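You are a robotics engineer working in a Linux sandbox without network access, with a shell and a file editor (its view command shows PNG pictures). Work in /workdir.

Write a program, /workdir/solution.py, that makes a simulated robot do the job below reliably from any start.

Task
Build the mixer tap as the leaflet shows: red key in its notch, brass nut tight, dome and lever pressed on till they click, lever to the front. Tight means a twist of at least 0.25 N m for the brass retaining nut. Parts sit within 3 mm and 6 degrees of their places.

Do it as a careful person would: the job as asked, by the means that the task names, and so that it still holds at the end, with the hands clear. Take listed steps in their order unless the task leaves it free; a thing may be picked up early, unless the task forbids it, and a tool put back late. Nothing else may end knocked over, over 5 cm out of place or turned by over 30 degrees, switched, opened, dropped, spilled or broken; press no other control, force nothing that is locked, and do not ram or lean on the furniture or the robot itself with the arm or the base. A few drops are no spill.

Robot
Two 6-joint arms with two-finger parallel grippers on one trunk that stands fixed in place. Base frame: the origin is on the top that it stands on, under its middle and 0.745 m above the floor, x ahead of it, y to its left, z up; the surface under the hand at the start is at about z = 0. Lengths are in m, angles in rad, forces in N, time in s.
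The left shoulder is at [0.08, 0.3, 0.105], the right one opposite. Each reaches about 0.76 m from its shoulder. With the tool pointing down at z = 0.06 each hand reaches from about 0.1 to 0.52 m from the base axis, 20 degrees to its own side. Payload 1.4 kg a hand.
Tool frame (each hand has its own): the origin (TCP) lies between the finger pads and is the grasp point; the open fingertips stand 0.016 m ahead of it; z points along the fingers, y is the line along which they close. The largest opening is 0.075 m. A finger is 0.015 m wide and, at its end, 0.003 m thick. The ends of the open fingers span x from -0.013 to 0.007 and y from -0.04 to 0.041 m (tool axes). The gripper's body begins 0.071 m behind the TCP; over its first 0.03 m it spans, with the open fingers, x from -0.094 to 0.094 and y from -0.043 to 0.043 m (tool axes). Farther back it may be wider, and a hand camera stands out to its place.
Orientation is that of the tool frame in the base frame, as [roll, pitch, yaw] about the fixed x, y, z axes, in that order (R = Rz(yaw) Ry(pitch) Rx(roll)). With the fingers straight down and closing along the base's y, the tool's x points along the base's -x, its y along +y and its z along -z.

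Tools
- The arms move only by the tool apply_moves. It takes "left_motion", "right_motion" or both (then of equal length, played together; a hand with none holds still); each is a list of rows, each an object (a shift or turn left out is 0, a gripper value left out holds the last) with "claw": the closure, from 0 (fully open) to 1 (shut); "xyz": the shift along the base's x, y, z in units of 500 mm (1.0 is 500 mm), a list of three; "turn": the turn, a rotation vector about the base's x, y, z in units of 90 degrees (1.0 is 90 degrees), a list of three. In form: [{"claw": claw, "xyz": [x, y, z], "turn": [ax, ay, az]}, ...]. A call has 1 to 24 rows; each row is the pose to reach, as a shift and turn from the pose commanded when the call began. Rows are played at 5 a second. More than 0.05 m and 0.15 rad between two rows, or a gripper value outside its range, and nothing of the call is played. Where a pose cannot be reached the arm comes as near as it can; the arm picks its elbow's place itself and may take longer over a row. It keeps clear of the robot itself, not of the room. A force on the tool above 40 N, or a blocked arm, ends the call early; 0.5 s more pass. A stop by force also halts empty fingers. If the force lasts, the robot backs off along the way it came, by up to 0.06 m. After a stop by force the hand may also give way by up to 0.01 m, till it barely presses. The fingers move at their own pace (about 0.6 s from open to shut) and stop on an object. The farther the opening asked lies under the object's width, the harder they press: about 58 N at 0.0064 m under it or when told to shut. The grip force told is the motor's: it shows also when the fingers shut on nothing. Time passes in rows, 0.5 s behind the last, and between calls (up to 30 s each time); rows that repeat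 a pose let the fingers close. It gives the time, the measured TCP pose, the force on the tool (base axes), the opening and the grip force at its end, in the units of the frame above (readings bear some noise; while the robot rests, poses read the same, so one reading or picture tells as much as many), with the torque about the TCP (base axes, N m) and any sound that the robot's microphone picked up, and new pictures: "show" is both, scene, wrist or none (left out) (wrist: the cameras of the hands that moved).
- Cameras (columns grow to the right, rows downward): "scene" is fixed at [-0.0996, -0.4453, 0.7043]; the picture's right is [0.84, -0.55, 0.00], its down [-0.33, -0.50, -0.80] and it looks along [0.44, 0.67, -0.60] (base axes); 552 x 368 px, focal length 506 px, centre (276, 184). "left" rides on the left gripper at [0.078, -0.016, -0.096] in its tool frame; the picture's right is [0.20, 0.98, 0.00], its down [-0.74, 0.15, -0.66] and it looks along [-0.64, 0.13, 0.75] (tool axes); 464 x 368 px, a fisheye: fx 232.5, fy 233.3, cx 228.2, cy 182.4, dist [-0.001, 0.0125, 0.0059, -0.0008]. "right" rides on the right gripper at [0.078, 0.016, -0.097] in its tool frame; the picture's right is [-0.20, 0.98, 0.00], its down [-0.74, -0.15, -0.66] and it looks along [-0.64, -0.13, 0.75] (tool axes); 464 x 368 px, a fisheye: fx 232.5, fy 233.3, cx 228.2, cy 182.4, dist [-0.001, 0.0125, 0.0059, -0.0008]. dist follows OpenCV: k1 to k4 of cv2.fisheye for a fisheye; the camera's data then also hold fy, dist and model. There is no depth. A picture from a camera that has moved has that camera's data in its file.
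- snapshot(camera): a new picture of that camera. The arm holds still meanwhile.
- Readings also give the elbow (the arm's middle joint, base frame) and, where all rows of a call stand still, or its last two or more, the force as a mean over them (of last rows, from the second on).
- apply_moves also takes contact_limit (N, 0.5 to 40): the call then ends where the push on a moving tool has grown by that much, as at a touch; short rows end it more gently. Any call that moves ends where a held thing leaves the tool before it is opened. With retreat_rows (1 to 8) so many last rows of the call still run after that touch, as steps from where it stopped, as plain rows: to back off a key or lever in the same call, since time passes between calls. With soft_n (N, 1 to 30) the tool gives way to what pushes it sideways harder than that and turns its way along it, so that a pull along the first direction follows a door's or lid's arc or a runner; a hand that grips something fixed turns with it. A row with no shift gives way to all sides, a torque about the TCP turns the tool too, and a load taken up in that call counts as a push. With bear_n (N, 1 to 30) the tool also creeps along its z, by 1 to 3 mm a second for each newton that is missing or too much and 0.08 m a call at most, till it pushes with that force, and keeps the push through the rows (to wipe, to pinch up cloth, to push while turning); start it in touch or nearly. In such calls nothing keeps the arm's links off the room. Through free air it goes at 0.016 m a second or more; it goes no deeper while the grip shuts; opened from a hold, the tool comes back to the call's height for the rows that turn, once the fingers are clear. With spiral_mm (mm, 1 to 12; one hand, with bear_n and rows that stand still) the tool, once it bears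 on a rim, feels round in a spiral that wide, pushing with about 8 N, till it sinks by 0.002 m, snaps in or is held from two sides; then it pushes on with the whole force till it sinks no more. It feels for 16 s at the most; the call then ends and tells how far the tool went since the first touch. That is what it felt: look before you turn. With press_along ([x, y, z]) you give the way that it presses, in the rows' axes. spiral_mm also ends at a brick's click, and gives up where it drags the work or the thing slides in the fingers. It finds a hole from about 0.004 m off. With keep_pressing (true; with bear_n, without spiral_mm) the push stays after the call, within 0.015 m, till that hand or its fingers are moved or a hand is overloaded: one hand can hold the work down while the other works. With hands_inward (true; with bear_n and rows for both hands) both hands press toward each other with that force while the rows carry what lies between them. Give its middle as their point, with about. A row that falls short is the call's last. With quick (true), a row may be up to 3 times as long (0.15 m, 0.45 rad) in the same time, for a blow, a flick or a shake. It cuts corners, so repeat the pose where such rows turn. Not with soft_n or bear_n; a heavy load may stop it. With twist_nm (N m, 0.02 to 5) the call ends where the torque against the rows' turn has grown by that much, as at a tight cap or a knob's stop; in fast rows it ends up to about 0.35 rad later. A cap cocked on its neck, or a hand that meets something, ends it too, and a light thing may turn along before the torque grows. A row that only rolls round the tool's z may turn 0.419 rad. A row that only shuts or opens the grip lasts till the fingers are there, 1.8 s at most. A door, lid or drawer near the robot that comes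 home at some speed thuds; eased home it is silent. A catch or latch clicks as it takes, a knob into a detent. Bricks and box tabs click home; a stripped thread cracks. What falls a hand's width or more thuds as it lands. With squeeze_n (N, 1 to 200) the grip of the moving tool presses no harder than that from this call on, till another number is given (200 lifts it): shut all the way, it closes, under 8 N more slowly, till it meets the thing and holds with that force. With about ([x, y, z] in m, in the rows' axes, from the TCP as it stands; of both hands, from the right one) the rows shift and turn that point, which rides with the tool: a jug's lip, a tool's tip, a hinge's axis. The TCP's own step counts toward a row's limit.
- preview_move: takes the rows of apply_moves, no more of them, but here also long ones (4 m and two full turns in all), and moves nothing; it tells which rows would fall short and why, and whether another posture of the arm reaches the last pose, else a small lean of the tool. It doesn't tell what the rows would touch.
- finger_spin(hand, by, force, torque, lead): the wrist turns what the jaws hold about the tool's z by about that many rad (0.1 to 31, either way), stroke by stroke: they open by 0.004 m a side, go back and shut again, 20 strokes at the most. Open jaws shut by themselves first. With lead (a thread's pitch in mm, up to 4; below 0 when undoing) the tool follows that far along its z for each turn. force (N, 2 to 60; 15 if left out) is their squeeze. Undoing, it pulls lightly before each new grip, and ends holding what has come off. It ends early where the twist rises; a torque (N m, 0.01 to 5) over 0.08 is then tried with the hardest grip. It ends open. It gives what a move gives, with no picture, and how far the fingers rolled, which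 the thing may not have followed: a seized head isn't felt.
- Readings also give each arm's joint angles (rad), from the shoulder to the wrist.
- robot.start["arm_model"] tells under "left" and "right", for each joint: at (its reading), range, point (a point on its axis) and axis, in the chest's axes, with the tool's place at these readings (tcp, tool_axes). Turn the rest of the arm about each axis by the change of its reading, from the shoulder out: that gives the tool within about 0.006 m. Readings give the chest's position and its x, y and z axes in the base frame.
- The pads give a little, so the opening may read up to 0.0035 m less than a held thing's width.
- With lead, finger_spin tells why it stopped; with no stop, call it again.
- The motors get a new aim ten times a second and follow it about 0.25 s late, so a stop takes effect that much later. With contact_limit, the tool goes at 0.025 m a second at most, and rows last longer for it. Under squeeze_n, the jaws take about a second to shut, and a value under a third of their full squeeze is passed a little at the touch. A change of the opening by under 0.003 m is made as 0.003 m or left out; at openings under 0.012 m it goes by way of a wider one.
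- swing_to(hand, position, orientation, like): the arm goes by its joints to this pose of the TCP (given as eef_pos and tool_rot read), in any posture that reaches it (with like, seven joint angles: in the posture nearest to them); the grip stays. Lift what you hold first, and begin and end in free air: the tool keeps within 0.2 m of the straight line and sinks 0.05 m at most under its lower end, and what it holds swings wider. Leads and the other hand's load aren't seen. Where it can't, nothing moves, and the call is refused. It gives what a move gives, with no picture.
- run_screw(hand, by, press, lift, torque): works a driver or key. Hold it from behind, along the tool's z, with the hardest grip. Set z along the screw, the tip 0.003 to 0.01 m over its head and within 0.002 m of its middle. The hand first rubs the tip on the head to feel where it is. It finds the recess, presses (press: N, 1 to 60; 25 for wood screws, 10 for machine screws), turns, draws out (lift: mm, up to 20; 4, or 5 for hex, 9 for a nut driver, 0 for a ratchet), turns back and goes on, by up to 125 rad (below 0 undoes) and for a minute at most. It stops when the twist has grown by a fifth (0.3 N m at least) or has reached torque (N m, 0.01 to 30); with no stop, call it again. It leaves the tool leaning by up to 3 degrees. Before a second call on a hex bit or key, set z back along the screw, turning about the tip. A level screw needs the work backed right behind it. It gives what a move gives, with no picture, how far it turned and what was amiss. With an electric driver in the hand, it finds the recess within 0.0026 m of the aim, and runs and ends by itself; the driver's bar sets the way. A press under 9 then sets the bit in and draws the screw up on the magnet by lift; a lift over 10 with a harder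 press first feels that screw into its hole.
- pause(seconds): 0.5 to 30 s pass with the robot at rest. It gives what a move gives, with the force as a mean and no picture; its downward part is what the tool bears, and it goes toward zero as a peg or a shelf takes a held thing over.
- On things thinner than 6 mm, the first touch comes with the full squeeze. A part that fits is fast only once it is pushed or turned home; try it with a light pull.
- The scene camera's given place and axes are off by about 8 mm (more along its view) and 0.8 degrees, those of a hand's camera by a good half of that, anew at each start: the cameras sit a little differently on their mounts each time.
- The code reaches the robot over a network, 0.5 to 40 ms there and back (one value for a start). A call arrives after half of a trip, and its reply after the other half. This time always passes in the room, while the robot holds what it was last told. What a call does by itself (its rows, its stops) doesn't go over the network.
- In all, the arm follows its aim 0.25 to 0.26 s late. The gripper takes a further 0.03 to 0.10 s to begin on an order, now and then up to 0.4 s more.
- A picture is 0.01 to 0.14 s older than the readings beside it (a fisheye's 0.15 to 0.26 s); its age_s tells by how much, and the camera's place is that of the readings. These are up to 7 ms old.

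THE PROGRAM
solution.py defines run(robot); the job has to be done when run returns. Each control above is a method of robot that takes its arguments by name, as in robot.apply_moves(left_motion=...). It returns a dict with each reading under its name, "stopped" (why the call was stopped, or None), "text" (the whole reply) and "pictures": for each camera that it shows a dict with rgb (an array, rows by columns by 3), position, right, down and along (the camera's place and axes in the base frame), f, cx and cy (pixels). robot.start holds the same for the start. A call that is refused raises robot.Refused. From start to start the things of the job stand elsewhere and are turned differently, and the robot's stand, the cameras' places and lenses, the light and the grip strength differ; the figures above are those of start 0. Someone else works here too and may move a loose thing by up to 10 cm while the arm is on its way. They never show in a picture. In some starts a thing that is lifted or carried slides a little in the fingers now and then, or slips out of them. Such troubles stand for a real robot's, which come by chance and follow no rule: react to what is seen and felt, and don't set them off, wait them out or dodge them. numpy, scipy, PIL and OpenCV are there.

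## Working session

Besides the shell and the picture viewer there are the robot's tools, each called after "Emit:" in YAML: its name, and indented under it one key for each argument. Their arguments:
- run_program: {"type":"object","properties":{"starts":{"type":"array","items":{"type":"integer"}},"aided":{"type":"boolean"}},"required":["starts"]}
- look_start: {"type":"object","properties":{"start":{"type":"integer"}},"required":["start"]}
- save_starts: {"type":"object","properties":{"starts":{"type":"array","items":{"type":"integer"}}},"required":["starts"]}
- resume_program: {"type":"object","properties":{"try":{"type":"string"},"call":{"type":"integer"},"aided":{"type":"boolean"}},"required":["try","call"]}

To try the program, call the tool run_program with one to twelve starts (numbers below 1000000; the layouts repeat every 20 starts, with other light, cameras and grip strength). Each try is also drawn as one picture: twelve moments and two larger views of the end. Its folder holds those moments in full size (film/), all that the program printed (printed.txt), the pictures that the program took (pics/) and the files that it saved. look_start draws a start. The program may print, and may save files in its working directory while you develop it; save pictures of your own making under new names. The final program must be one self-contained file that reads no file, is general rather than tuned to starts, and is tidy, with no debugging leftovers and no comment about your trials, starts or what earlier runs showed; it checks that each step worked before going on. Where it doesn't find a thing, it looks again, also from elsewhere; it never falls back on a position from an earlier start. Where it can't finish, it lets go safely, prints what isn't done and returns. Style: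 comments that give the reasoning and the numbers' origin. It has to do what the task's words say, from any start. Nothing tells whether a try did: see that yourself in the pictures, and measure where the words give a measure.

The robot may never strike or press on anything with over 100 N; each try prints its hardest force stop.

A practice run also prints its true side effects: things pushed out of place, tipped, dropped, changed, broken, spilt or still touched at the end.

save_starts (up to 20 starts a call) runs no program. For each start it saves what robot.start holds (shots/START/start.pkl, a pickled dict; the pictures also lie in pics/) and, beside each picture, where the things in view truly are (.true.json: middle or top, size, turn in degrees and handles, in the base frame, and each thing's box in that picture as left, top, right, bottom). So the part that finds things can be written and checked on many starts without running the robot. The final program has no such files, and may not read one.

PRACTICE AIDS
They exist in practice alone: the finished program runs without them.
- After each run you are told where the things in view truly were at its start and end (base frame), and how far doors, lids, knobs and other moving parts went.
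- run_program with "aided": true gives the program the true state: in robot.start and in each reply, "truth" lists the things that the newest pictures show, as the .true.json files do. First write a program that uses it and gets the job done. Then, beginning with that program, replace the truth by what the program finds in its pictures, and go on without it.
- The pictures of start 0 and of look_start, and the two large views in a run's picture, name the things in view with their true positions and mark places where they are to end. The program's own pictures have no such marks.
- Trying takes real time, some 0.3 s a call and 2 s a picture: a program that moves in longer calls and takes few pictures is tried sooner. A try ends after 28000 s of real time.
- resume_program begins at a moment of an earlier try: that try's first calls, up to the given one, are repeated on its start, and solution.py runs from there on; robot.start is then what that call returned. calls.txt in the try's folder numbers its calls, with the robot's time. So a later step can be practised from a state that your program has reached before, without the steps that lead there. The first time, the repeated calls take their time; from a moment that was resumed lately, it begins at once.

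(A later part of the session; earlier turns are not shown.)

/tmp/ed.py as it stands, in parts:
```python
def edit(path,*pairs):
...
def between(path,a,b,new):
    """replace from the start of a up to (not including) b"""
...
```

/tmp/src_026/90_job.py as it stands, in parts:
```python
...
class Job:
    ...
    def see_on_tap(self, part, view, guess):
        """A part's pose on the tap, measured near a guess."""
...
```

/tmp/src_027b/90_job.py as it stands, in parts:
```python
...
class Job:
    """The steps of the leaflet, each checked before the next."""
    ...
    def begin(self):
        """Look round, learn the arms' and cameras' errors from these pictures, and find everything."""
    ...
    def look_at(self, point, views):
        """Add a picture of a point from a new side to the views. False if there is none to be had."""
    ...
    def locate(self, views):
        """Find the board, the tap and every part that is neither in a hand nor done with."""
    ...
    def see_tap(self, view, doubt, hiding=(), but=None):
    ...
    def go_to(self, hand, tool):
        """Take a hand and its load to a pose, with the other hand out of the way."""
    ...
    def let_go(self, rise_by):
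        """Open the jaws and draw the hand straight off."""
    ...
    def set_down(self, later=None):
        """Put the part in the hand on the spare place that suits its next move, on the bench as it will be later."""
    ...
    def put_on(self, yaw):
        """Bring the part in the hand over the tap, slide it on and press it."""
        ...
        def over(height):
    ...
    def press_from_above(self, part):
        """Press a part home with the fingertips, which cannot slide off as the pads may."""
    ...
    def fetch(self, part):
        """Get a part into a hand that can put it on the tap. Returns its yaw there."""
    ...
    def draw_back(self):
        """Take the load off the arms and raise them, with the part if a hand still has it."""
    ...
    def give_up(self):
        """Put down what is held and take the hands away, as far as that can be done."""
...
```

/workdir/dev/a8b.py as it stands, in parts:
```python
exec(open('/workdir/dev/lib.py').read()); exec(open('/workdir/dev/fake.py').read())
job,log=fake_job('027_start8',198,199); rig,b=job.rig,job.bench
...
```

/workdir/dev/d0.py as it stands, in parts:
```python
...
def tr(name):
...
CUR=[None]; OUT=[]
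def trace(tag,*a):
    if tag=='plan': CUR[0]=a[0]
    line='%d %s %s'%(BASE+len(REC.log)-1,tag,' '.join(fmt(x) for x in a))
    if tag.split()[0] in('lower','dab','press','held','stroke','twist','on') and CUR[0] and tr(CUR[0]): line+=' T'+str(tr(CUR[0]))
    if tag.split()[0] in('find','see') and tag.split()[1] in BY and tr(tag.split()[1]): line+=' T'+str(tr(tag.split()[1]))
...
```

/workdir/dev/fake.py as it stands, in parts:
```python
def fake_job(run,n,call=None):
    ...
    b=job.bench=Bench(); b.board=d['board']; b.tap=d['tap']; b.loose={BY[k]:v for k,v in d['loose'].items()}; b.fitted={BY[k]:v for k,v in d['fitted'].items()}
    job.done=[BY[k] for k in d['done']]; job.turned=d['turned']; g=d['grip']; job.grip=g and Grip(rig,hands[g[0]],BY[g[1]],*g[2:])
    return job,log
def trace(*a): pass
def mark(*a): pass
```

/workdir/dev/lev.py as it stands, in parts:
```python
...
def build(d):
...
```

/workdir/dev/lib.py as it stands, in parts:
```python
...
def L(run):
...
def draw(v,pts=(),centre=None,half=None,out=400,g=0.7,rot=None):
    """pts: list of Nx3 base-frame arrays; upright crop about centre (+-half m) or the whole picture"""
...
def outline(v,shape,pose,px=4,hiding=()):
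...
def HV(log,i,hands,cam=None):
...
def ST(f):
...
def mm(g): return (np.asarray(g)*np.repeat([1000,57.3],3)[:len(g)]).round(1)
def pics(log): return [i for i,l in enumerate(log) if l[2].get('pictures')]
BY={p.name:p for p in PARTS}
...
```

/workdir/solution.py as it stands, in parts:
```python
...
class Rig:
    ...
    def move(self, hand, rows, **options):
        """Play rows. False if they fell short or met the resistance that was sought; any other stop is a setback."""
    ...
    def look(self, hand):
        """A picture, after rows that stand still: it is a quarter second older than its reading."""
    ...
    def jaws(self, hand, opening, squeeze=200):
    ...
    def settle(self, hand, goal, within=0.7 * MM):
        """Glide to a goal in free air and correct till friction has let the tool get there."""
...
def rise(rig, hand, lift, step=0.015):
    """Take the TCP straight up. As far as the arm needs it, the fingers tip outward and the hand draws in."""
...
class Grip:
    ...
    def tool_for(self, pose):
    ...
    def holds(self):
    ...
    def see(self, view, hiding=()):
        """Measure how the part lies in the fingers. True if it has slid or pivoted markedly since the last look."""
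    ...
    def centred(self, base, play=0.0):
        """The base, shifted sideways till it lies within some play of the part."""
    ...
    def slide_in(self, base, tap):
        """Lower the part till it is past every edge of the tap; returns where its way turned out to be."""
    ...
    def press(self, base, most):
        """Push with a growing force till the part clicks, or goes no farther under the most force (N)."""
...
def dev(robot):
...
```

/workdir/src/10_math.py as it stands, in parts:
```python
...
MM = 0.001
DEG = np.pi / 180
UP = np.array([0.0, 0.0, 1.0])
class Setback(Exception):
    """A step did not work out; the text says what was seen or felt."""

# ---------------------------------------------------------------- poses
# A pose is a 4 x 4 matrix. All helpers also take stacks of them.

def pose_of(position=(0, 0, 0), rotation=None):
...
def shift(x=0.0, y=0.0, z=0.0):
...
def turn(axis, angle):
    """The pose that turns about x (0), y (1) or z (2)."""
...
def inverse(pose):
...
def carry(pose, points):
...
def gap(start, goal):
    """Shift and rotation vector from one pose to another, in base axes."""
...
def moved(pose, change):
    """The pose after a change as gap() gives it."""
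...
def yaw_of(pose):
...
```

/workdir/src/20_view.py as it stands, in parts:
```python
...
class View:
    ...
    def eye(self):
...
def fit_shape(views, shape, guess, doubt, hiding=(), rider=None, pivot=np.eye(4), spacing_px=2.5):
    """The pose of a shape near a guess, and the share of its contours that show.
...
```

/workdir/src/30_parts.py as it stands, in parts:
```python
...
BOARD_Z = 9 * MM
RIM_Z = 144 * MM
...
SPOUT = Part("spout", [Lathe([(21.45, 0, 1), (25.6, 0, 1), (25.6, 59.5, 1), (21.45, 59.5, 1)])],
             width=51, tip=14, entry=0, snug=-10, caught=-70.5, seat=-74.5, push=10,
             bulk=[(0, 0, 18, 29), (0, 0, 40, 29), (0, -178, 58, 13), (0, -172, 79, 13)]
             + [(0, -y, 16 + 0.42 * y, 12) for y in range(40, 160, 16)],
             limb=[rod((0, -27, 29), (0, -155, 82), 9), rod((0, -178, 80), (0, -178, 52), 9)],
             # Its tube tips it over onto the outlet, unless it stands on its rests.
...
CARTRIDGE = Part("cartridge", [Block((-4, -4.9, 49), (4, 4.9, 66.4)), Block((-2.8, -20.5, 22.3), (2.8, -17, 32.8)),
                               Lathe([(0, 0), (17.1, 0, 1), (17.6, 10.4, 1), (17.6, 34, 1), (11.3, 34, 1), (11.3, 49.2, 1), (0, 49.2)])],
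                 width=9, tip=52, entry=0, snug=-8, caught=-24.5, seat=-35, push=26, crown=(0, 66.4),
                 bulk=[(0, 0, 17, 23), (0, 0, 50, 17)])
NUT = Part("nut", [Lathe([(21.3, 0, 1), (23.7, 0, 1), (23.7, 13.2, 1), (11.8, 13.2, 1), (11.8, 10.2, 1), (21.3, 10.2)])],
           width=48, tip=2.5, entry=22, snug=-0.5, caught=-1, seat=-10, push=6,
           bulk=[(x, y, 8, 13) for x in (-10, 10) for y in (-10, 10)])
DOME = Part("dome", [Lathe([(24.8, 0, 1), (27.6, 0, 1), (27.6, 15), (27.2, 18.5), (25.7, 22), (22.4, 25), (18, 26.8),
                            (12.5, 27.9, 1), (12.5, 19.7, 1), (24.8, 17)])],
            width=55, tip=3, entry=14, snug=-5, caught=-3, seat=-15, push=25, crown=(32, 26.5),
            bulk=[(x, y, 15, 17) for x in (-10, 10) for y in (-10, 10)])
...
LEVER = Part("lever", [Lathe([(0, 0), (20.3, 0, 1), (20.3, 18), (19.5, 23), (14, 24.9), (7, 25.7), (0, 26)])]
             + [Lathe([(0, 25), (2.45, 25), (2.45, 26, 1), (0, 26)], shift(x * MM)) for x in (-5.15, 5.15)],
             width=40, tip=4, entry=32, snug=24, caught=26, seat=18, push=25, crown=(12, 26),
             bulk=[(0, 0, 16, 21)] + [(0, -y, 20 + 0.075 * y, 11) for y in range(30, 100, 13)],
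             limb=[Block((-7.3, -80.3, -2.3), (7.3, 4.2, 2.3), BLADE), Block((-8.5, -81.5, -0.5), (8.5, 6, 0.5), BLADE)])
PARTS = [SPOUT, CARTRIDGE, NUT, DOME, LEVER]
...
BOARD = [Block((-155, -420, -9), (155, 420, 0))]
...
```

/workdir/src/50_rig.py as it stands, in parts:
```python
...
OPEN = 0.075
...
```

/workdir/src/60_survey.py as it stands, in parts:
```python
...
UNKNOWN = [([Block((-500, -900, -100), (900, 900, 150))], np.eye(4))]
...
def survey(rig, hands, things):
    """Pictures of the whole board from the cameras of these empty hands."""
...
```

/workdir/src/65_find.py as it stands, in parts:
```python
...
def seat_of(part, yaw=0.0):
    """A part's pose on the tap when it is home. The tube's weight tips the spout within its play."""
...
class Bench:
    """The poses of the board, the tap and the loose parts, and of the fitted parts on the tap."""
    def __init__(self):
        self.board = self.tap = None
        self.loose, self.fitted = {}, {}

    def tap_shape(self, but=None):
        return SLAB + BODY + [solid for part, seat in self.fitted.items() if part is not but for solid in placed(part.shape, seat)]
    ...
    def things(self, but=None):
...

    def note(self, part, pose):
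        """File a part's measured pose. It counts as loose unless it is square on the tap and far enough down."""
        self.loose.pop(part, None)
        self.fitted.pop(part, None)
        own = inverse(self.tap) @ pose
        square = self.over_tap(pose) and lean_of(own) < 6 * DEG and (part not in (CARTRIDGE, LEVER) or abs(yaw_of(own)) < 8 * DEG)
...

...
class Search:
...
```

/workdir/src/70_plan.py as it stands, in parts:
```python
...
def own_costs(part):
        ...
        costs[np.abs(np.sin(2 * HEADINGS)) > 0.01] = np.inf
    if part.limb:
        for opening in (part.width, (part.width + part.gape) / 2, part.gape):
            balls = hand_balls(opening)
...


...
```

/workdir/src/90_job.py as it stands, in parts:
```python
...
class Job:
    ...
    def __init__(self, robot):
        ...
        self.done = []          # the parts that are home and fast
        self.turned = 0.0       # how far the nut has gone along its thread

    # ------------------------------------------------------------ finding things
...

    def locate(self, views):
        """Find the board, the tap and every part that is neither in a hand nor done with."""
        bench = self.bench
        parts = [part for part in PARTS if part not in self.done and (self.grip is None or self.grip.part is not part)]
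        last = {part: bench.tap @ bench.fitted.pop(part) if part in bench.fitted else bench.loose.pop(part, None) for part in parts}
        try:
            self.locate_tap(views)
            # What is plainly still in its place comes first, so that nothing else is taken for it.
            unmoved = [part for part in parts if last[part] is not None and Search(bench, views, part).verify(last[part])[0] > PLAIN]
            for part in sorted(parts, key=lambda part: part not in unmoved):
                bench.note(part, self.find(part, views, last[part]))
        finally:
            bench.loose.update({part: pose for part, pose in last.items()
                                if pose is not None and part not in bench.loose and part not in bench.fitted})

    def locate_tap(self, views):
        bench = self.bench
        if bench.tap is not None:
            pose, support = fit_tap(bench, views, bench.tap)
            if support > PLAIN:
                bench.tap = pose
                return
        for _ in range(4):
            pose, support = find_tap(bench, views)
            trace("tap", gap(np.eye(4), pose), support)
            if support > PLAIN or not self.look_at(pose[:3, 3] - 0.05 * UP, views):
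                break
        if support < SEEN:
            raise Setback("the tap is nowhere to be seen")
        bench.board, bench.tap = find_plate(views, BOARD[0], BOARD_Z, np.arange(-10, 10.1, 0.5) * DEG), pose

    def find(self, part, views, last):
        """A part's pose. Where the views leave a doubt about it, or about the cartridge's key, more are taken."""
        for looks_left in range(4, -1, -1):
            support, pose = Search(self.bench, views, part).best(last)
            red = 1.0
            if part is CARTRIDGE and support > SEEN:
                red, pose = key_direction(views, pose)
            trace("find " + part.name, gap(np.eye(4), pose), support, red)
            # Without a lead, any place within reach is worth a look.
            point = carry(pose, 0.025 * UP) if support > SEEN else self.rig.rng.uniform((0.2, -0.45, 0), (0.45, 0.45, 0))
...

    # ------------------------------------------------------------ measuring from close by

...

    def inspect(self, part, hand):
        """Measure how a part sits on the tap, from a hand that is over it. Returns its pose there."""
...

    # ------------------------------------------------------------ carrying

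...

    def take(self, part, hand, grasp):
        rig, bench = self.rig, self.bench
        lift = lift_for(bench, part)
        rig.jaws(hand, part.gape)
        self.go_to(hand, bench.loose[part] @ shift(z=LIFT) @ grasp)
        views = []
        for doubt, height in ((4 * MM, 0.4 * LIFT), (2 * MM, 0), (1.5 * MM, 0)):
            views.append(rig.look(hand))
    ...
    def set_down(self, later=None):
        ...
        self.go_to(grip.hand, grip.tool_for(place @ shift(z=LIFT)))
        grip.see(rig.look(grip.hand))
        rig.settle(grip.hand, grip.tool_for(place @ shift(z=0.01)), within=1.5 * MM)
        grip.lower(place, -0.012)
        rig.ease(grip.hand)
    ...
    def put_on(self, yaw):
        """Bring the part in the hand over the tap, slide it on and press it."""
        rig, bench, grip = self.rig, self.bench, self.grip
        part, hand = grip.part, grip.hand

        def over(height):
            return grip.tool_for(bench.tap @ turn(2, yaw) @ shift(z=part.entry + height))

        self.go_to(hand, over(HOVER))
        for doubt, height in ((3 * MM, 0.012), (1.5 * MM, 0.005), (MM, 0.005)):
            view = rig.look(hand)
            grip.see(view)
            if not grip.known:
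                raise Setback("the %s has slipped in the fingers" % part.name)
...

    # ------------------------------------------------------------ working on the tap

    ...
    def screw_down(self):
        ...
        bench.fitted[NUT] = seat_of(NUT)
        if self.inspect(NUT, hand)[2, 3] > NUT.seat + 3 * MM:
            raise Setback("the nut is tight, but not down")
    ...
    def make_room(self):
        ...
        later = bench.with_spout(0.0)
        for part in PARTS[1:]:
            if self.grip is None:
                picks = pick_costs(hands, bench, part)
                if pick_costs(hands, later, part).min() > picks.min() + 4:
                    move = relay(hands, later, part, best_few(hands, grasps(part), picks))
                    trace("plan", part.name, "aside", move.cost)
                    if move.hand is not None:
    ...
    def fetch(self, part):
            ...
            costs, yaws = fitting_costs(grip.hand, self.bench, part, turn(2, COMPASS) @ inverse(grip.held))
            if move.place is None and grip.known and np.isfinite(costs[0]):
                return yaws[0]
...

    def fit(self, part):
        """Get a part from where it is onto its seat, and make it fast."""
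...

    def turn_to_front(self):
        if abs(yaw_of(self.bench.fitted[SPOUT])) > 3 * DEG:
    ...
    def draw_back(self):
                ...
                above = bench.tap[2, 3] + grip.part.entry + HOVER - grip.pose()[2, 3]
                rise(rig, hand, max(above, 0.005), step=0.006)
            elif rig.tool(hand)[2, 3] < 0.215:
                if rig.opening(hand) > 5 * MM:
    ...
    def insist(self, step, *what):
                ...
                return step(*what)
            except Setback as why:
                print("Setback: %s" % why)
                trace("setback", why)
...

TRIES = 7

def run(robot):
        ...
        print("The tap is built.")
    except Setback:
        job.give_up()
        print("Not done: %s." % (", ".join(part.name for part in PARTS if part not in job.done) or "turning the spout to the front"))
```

```bash
cd /workdir; cat > /tmp/v.py <<'EOF'
exec(open('/workdir/dev/lib.py').read())
hands,d=ST('027_start18/state528.pkl'); print('tap est',np.degrees(yaw_of(d['tap'])))
log=L('028_start18'); b=Bench(); b.tap=d['tap']; b.fitted={BY[k]:v for k,v in d['fitted'].items()}
ims=[]
for i in pics(log)[1:]:
    v=HV(log,i,hands,'left'); g=b.tap@shift(z=0.0185)
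    tap,s=fit_shape([v],b.tap_shape(),b.tap,[2*MM]*3+[1*DEG,1*DEG,2*DEG],[(LEVER.shape,g)])
    line='%d tap %s %.2f |'%(i,mm(gap(b.tap,tap)),s)
    for T in (b.tap,tap):
        P,s=fit_shape([v],LEVER.shape,T@shift(z=0.0185),[0.5*MM,0.5*MM,2*MM,0.3*DEG,0.3*DEG,6*DEG],[(b.tap_shape(),T)])
        line+=' %s %.2f |'%(mm(gap(np.eye(4),inverse(T)@P)),s)
    print(line)
    if len(ims)<1 or i==pics(log)[-2]:
        ims.append(draw(v,[outline(v,LEVER.shape,tap@shift(z=0.0185)@turn(2,-4*DEG),10)],centre=carry(P,(0,-0.03,0.02)),half=0.06,out=600))
        ims.append(draw(v,[outline(v,b.tap_shape(),tap,6)],out=600))
cv2.imwrite('/workdir/viz/a.png',np.vstack([np.hstack(ims[:2]),np.hstack(ims[2:])]))
EOF
OMP_NUM_THREADS=1 python3 /tmp/v.py
```

```text
tap est 14.439875486495254
11 tap [-0.1  0.8 -0.  -0.   0.1 -0.1] 0.61 | [ 0.3  0.1 17.6 -0.   0.  -1.6] 0.62 | [ 0.1 -0.1 17.8  0.   0.  -1.7] 0.62 |
13 tap [-0.3  0.4 -0.1  0.2  0.   0. ] 0.61 | [-0.3 -0.2 17.5 -0.   0.  -1.5] 0.62 | [-0.2 -0.3 17.8  0.   0.  -1.5] 0.62 |
15 tap [-0.   1.2 -0.2  0.  -0.   0.1] 0.60 | [ 0.4  0.1 17.4 -0.1  0.  -0.8] 0.55 | [ 0.1 -0.1 17.9  0.  -0.  -1.4] 0.54 |
17 tap [-1.2  0.  -0.   0.3 -0.3  0.4] 0.57 | [ 0.3  0.1 17.6 -0.1  0.  -0.6] 0.51 | [ 0.9  0.4 18.1 -0.1  0.1 -0.8] 0.48 |
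19 tap [-0.8  0.9 -0.5  0.1 -0.4  0.7] 0.56 | [ 0.8  0.4 17.4 -0.1  0.1  0.4] 0.45 | [ 0.9  0.5 18.9 -0.   0.  -1.3] 0.43 |
21 tap [-1.1  0.3 -0.3  0.1 -0.2  0.3] 0.58 | [ 0.8  0.4 17.5 -0.1  0.1 -0.5] 0.51 | [ 1.   0.5 18.6 -0.1  0.1 -1.1] 0.45 |
23 tap [-0.8  0.6 -0.3  0.1 -0.1 -0. ] 0.58 | [ 0.3  0.2 17.2 -0.1  0.1 -1. ] 0.54 | [ 0.7  0.2 18.  -0.   0.1 -1.2] 0.53 |
25 tap [-0.3  0.5 -0.4 -0.1  0.   0. ] 0.60 | [ 0.4  0.2 17.3  0.  -0.  -1.7] 0.56 | [ 0.3 -0.  17.8  0.  -0.  -1.8] 0.56 |
27 tap [ 0.1  0.4 -0.5 -0.   0.1  0.1] 0.62 | [ 0.6  0.1 17.3  0.1  0.1 -2.2] 0.65 | [ 0.3 -0.1 17.9  0.1  0.1 -2.4] 0.64 |
```

View /workdir/viz/a.png

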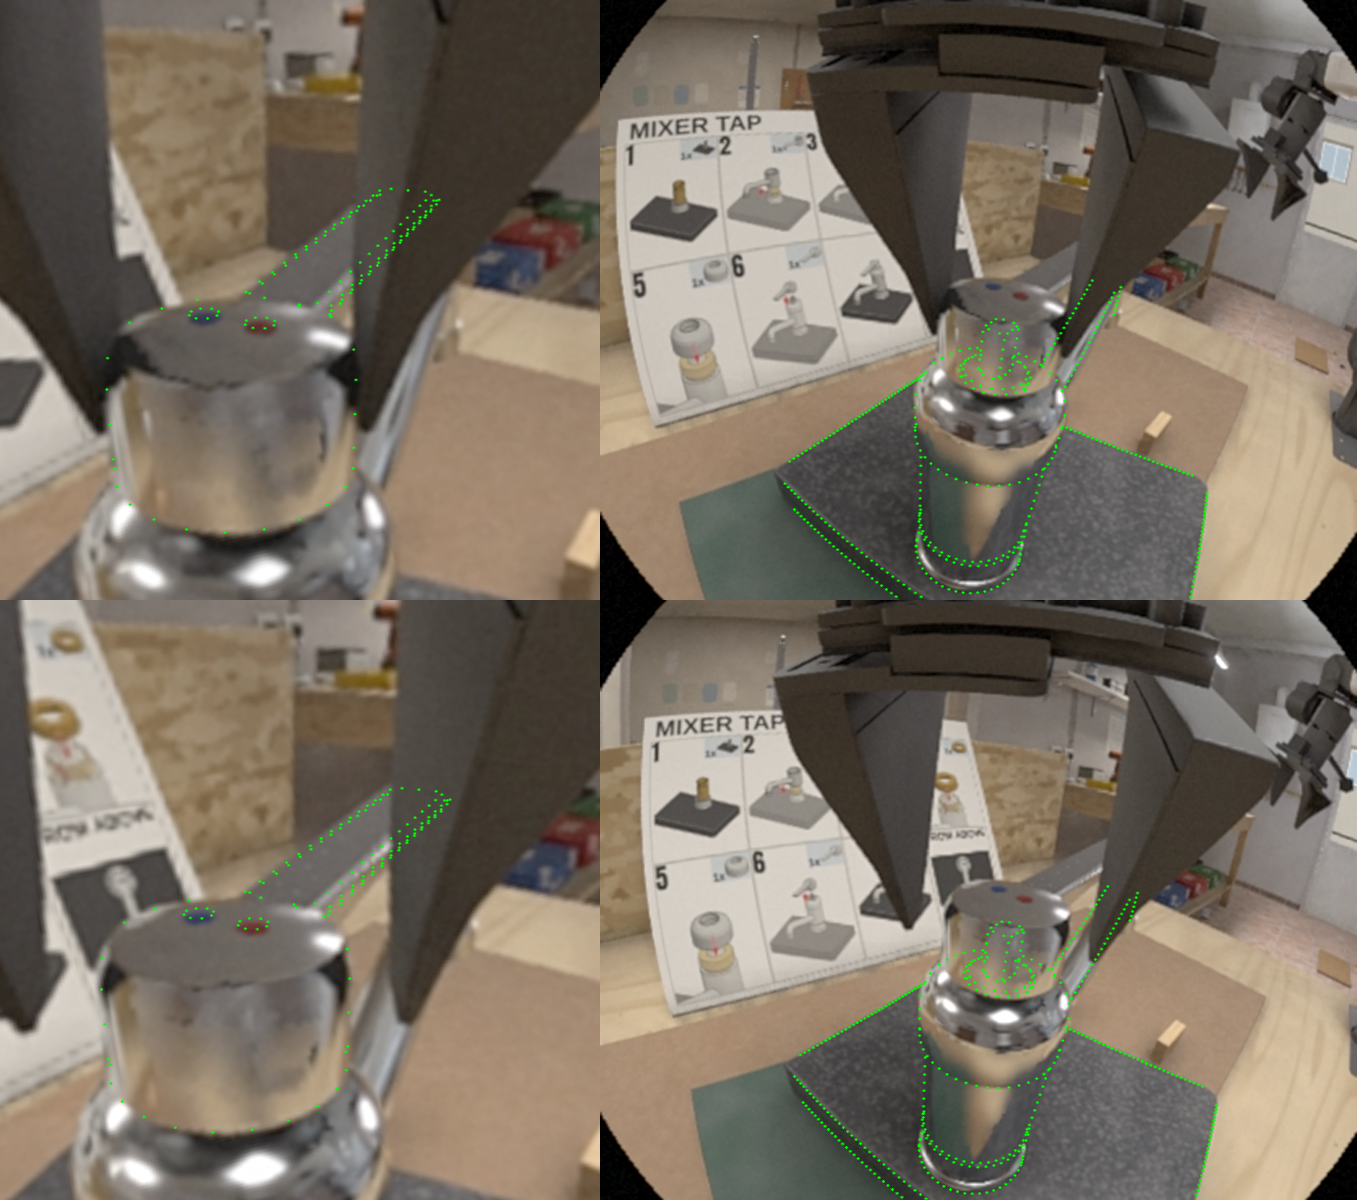

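```bash
cd /workdir; for r in runs/027_start*; do echo "$r"; awk '$2=="STATE"&&$3=="in"{s=prev} $2=="on"{split(s,a," "); split(lp,b," "); if(lp!="")printf "   %s: lower %s press %s n=%d", $4,a[5],b[5],n; n=0; lp=""} $2=="lower"{prev=$0} $2=="press"{lp=$0;n++} END{print ""}' $r/trace.txt; done; grep -c dab runs/027_start*/trace.txt
```

```text
runs/027_start0

runs/027_start1
   spout: lower -74.5 press -74.6 n=7   cartridge: lower -9 press -42.6 n=20   nut: lower -2.2 press -2.8 n=6   dome: lower 4 press -13.7 n=9   lever: lower 20.4 press 16.6 n=9
runs/027_start11
   spout: lower -74.5 press -75.5 n=7   cartridge: lower -9.5 press -40.3 n=16   nut: lower -2.7 press -3.8 n=6   dome: lower -5 press -14.7 n=9   lever: lower 23.8 press 14.9 n=10
runs/027_start12
   spout: lower -73.3 press -74 n=6   cartridge: lower -10.5 press -40.3 n=18   nut: lower -2.2 press -1.9 n=6   dome: lower -10 press -14.3 n=8   lever: lower 23 press 15.5 n=8
runs/027_start18
   spout: lower -70.5 press -71.3 n=7   cartridge: lower -8.2 press -40.2 n=20   nut: lower -0.1 press -2.8 n=6   dome: lower -6.5 press -13.3 n=9   lever: lower 20.7 press 16.7 n=8
runs/027_start19
   spout: lower -74.1 press -75.6 n=7
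runs/027_start3
   spout: lower -74.4 press -74.6 n=7   cartridge: lower -9.4 press -40.1 n=17   nut: lower 5.4 press -4 n=7   dome: lower -6.2 press -14.4 n=9   lever: lower 22.6 press 15.3 n=10
runs/027_start5
   spout: lower -73.7 press -73.1 n=7   cartridge: lower -12.9 press -41.5 n=18   nut: lower 7.3 press -2.2 n=6   dome: lower -8 press -14.4 n=8   lever: lower 22.1 press 18.2 n=9
runs/027_start6
   spout: lower -73.5 press -75.2 n=7   cartridge: lower -9.6 press -41.3 n=20   nut: lower 5.7 press -4.1 n=7
runs/027_start7
   spout: lower -16.3 press -18 n=6
runs/027_start8
   spout: lower -74.7 press -75.4 n=7   cartridge: lower -9.5 press -28.1 n=20   nut: lower -0.8 press -1.2 n=5
runs/027_start9
   spout: lower -73.2 press -73.7 n=6   cartridge: lower -10.3 press -38.7 n=23   nut: lower -2.3 press -2.7 n=5   dome: lower -6.1 press -12.2 n=9   lever: lower 21.8 press 14.8 n=9
runs/027_start0/trace.txt:0
runs/027_start1/trace.txt:5
runs/027_start11/trace.txt:2
runs/027_start12/trace.txt:2
runs/027_start18/trace.txt:19
runs/027_start19/trace.txt:0
runs/027_start3/trace.txt:6
runs/027_start5/trace.txt:5
runs/027_start6/trace.txt:2
runs/027_start7/trace.txt:20
runs/027_start8/trace.txt:40
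runs/027_start9/trace.txt:1
```

```bash
cd /workdir; cat > /tmp/e3.py <<'EOF'
exec(open('/workdir/dev/ed.py').read())
edit('30_parts.py','snug=-10, caught=-70.5','snug=-66, caught=-69')
edit('65_find.py','''        self.loose, self.fitted = {}, {}
''','''        self.loose, self.fitted = {}, {}
        self.lost = set(PARTS)      # the parts that the last search did not find
''',
'''    def note(self, part, pose):
        """File a part's measured pose. It counts as loose unless it is square on the tap and far enough down."""
        self.loose.pop(part, None)
        self.fitted.pop(part, None)
''','''    def forget(self, part):
        """Strike a part off. Returns its pose, if it had one."""
        return self.tap @ self.fitted.pop(part) if part in self.fitted else self.loose.pop(part, None)

    def note(self, part, pose):
        """File a part's measured pose. It counts as loose unless it is square on the tap and far enough down."""
        self.forget(part)
''')
edit('70_plan.py','''    if part.limb:
        for opening''','''    if part is LEVER:
        # A blade that points away from the camera must show between the fingers, or its direction is in doubt.
        costs += (np.sin(HEADINGS) < 0) * (np.cos(HEADINGS) / 0.3) ** 2
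    if part.limb:
        for opening''')
between('90_job.py','    def locate(self, views):','    # ------------------------------------------------------------ measuring from close by','''    def locate(self, views):
        """Find the board, the tap and every part that is not done with."""
        bench = self.bench
        self.locate_tap(views)
        # One hand's camera does not show the whole board.
        parts = [part for part in PARTS if part not in self.done and self.grip is None]
        last = {part: bench.forget(part) for part in parts}
        try:
            # What is plainly still in its place comes first, so that nothing else is taken for it.
            unmoved = [part for part in parts if last[part] is not None and Search(bench, views, part).verify(last[part])[0] > PLAIN]
            for part in sorted(parts, key=lambda part: part not in unmoved):
                bench.lost.add(part)
                self.find(part, views, last[part])
        finally:
            # The hands keep clear of where a lost part was last, but do not reach for it there.
            bench.loose.update({part: last[part] for part in parts
                                if last[part] is not None and part not in bench.loose and part not in bench.fitted})

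    def locate_tap(self, views):
        bench = self.bench
        best = (None, 0.0) if bench.tap is None else fit_tap(bench, views, bench.tap)
        for _ in range(4):
            if best[1] < PLAIN:
                # Only a clearly better fit shows that the slab has moved.
                found = find_tap(bench, views)
                best = found if found[1] > best[1] + 0.03 else best
            trace("tap", best[0] is not None and gap(np.eye(4), best[0]), best[1])
            point = np.array([0.33, 0, RIM_Z]) if best[0] is None else best[0][:3, 3]
            if best[1] > PLAIN or not self.look_at(point - 0.05 * UP, views):
                break
        if best[1] < SEEN:
            raise Setback("the tap is nowhere to be seen")
        if self.grip is None:
            bench.board = find_plate(views, BOARD[0], BOARD_Z, np.arange(-10, 10.1, 0.5) * DEG)
        bench.tap = best[0]

    def find(self, part, views, last):
        """Search for a part. Where the views leave a doubt about it, or about the cartridge's key, more are taken."""
        for looks_left in range(4, -1, -1):
            support, pose = Search(self.bench, views, part).best(last)
            red = 1.0
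            if part is CARTRIDGE and support > SEEN:
                red, pose = key_direction(views, pose)
            trace("find " + part.name, gap(np.eye(4), pose), support, red)
            # Without a lead, any place within reach is worth a look.
            point = carry(pose, 0.025 * UP) if support > SEEN else self.rig.rng.uniform((0.2, -0.45, 0), (0.45, 0.45, 0))
            if support > PLAIN and red > 0.35 or not looks_left or not self.look_at(point, views):
                break
        if support > SEEN and red > 0.1:
            self.bench.note(part, pose)
            self.bench.lost.remove(part)

''')
between('90_job.py','    def inspect(self, part, hand):','    # ------------------------------------------------------------ carrying','''    def see_on_tap(self, part, view, guess, tilt):
        """A part's pose on the tap near a guess, and how much of it shows there."""
        bench = self.bench
        pose, support = fit_shape([view], part.shape, bench.tap @ guess, [0.5 * MM, 0.5 * MM, 3 * MM, tilt, tilt, 5 * DEG * part.keyed],
                                  [(bench.tap_shape(part), bench.tap)])
        return inverse(bench.tap) @ pose, support

    def inspect(self, part, hand):
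        """Measure how a part sits on the tap, from a hand that is over it. Returns its height there."""
        bench, view = self.bench, self.rig.look(hand)
        expected = bench.fitted[part]
        self.see_tap(view, 2 * MM, [(part.shape, bench.tap @ expected)], but=part)
        pose, support = self.see_on_tap(part, view, expected, 0.7 * DEG)
        # Round parts have edges in common at any height, so every other height is tried as well.
        heights = np.arange(part.seat, part.entry + 3 * MM, 6 * MM) - expected[2, 3]
        other = max((self.see_on_tap(part, view, shift(z=height) @ expected, 2.5 * DEG) for height in heights), key=support_of)
        trace("on tap " + part.name, gap(np.eye(4), pose), support, gap(np.eye(4), other[0]), other[1])
        pose, support = other if other[1] > support + 0.08 else (pose, support)
        if support > SEEN:
            bench.note(part, bench.tap @ pose)
        if support < SEEN or part not in bench.fitted:
            raise Setback("the %s does not sit as it should" % part.name)
        return pose[2, 3]

''')
edit('90_job.py','''    def take(self, part, hand, grasp):''','''    def check_grip(self, view, goal, lift):
        """Look at the part in the hand. If it has slipped, the hand must still be able to lower it to its goal."""
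        grip = self.grip
        if grip.see(view) and np.isinf(reach_costs(grip.hand, goal, inverse(grip.held)[None], lift, grip.part.gape,
                                                   self.bench.things(grip.part))[0]):
            raise Setback("the %s has slipped too far in the fingers" % grip.part.name)

    def take(self, part, hand, grasp):''',
'''        grip.see(rig.look(grip.hand))
        rig.settle(grip.hand, grip.tool_for(place @ shift(z=0.01)), within=1.5 * MM)
''','''        if grip.known:
            self.check_grip(rig.look(grip.hand), place, LIFT)
        rig.settle(grip.hand, grip.tool_for(place @ shift(z=0.01)), within=1.5 * MM)
''')
between('90_job.py','''            grip.see(view)
            if not grip.known:''','    # ------------------------------------------------------------ working on the tap','''            self.check_grip(view, bench.tap @ turn(2, yaw) @ shift(z=part.seat), part.entry - part.seat + HOVER)
            self.see_tap(view, doubt, [(part.shape, grip.pose())])
            rig.settle(hand, over(height))
        base = grip.slide_in(bench.tap @ turn(2, yaw), (bench.tap_shape(), bench.tap))
        mark("in", self, base)
        if part is LEVER:
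            self.aim_lever(base)
        rig.clicked = False
        grip.press(base, part.push)
        height = max(grip.height(base), part.seat)
        if height > part.caught + 3 * MM and not rig.clicked:
            raise Setback("the %s sticks, %.0f mm over its seat" % (part.name, (height - part.seat) / MM))
        bench.fitted[part] = seat_of(part, yaw) if part is SPOUT else shift(z=height)
        self.let_go(part.entry + HOVER - height)
        self.inspect(part, hand)

    def aim_lever(self, base):
        """Turn the lever to the front within its socket's play of some degrees: once it has clicked, it stays."""
        grip = self.grip
        for _ in range(3):
            # On the stem it stands upright, which makes its direction easier to tell than in the air.
            pose, support = self.see_on_tap(LEVER, self.rig.look(grip.hand), shift(z=grip.height(base)), 0.7 * DEG)
            trace("aim", gap(np.eye(4), pose), support)
            if support < PLAIN or abs(yaw_of(pose)) < DEG:
                break
            grip.held = grip.held @ turn(2, yaw_of(pose) - yaw_of(inverse(base) @ grip.pose()))
            self.rig.settle(grip.hand, grip.tool_for(grip.centred(base) @ shift(z=grip.height(base))), within=1.5 * MM)

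''')
edit('90_job.py','''        rig.jaws(hand, part.gape)
        self.inspect(part, hand)

    def screw_down''','''        rig.jaws(hand, part.gape)
        return self.inspect(part, hand)

    def screw_down''',
'''            self.turned = 0.0
            raise Setback("the nut binds''','''            self.turned, self.stuck = 0.0, NUT
            raise Setback("the nut binds''',
'self.inspect(NUT, hand)[2, 3] > NUT.seat','self.inspect(NUT, hand) > NUT.seat',
'''        self.turned = 0.0       # how far''','''        self.stuck = None       # a part that would not go home, and has to come off again
        self.turned = 0.0       # how far''',
'''        for part in PARTS[1:]:
            if self.grip is None:''','''        for part in PARTS[1:]:
            if self.grip is None and part not in bench.lost:''',
'''            if self.grip is None:
                if part is not SPOUT:
''','''            if self.grip is None:
                if part in self.bench.lost:
                    raise Setback("the %s cannot be made out" % part.name)
                if part is not SPOUT:
''',
'''            if move.place is None and grip.known and np.isfinite(costs[0]):''','''            # After two setbacks with one grip, a fresh one is taken.
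            if move.place is None and grip.known and grip.setbacks < 2 and np.isfinite(costs[0]):''')
between('90_job.py','    def fit(self, part):','    def turn_to_front','''    def make_fast(self, part):
        """Get a part that is on the tap home. The spout's own weight does that."""
        rig = self.rig
        if part is NUT:
            return self.screw_down()
        if part is CARTRIDGE:
            home = part.seat + 2.5 * MM
            fast = self.bench.fitted[part][2, 3] < home or self.press_from_above(part) < home
        elif part is not SPOUT and not rig.clicked:
            self.press_from_above(part)
            fast = rig.clicked
        else:
            fast = True
        if not fast:
            self.stuck = part
            raise Setback("the %s does not go home" % part.name)

    def fit(self, part):
        """Get a part from where it is onto its seat, and make it fast."""
        bench = self.bench
        if part in self.done:
            return
        if self.stuck is part and part in bench.fitted:
            bench.loose[part] = bench.forget(part)
        if part not in bench.fitted:
            yaw = self.fetch(part)
            self.stuck = None
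            mark("taken", self, yaw)
            self.put_on(yaw)
        self.make_fast(part)
        self.book(part)

    def book(self, part):
        """Count a part as done."""
        if part is not SPOUT:
            self.bench.forget(part)
            self.bench.fitted[part] = seat_of(part)
        self.done.append(part)
        self.rig.clicked, self.grip, self.stuck = False, None, None

''')
edit('90_job.py','''        rig, bench, grip = self.rig, self.bench, self.grip
        if grip is not None and not grip.holds():
            bench.loose[grip.part], self.grip = grip.pose(), None
''','''        rig, bench, grip = self.rig, self.bench, self.grip
        # Whatever went wrong after a click, that part is home.
        if rig.clicked and NUT in self.done and LEVER not in self.done:
            self.book(PARTS[len(self.done)])
        elif grip is not None and not grip.holds():
            bench.loose[grip.part], self.grip = grip.pose(), None
''',
'''                rise(rig, hand, max(above, 0.005), step=0.006)
''','''                grip.setbacks += 1
                rise(rig, hand, max(above, 0.005), step=0.006)
''',
'''            except Setback as why:
                print("Setback: %s" % why)''','''            except MISHAPS as why:
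                print("Setback: %s" % why)''',
'''            except Setback as why:
                print("While''','''            except MISHAPS as why:
                print("While''',
'''    except Setback:
        job.give_up()''','''    except MISHAPS:
        job.give_up()''',
'TRIES = 7','TRIES = 8')
edit('10_math.py','''

# ---------------------------------------------------------------- poses''','''

# Pictures that show nothing usable can also end in an error of the numerics.
MISHAPS = (Setback, ArithmeticError, LookupError, ValueError, cv2.error)


# ---------------------------------------------------------------- poses''')
EOF
python3 /tmp/e3.py
python3 - <<'EOF'
p='/workdir/dev/d0.py'; s=open(p).read()
s=s.replace("    if tag=='plan': CUR[0]=a[0]\n","    if tag=='plan': CUR[0]=a[0]\n    if tag=='setback' and not isinstance(a[0],Setback): print(traceback.format_exc(limit=-3)[-700:])\n")
s=s.replace("'stroke','twist','on')","'stroke','twist','on','aim')")
s=s.replace("job.done=[BY[k] for k in d['done']]; job.turned=d['turned']","job.done=[BY[k] for k in d['done']]; job.turned=d['turned']; job.stuck=None; b.lost=set()")
open(p,'w').write(s)
p='/workdir/dev/fake.py'; s=open(p).read()
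s=s.replace("job.turned=d['turned'];","job.turned=d['turned']; job.stuck=None; b.lost=set();")
open(p,'w').write(s)
EOF
cat > build.sh <<'EOF'
#!/bin/bash
# build.sh            -> final program (trace/mark lines stripped)
# build.sh NAME       -> sources + recorder + dev/d0.py + dev/NAME.py (may define dev(robot))
cd /workdir
if [ -z "$1" ]; then cat src/*.py | grep -vE '^\s*(trace|mark)\(' > solution.py
else cat src/*.py dev/rec.py dev/d0.py dev/$1.py > solution.py; fi
python3 -m py_compile solution.py && wc -l solution.py
EOF
./build.sh; python3 -m pyflakes solution.py 2>&1 | head; ./build.sh full
```

```text
2187 solution.py
python3.13: No module named pyflakes
2284 solution.py
```

```bash
cd /workdir; cat > dev/drops.py <<'EOF'
def arm_drop(job,rng):
    rig=job.rig; real=rig.move
    def move(hand,rows,**o):
        if job.grip is None or len(rows)<4 or 'claw' in rows[0]: return real(hand,rows,**o)
        rig.move=real
        k=int(rng.integers(1,len(rows))); rows=[dict(r) for r in rows[:k+4]]
        rows[k]['claw']=float(1-(job.grip.part.width+0.007)/OPEN)
        real(hand,rows,**o); trace('DROP',job.grip.part.name,k,len(rows))
        raise Setback('dropped')
    rig.move=move
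    return lambda:setattr(rig,'move',real)
def dev(robot):
    job=Job(robot); rig,bench=job.rig,job.bench
    job.begin(); mark('survey',job)
    rng=np.random.default_rng(int(abs(bench.tap[0,3])*1e6))
    for part in (CARTRIDGE,LEVER,DOME,NUT,SPOUT):
        disarm=lambda:None
        try:
            move=plan(rig.hands,bench,part,100)
            trace("plan", part.name, move.hand.side)
            job.take(part,move.hand,move.grasp); grip=job.grip
            disarm=arm_drop(job,rng)
            costs, yaws = fitting_costs(grip.hand, bench, part, turn(2, COMPASS) @ inverse(grip.held))
            if np.isfinite(costs[0]): job.go_to(grip.hand,grip.tool_for(bench.tap@turn(2,yaws[0])@shift(z=part.entry+HOVER)))
            else: job.set_down()
        except Setback as e: print(part.name,e)
        disarm(); job.grip=None
        try:
            job.draw_back(); survey(rig,rig.hands,bench.things()+UNKNOWN); mark('dropped',job,part); print(part.name,tr(part.name))
        except Setback as e: print('survey',e)
EOF
./build.sh drops; df -h /workdir | tail -1
```

```text
2313 solution.py
/dev/vda        252G  3.4G   78G   5% /
```

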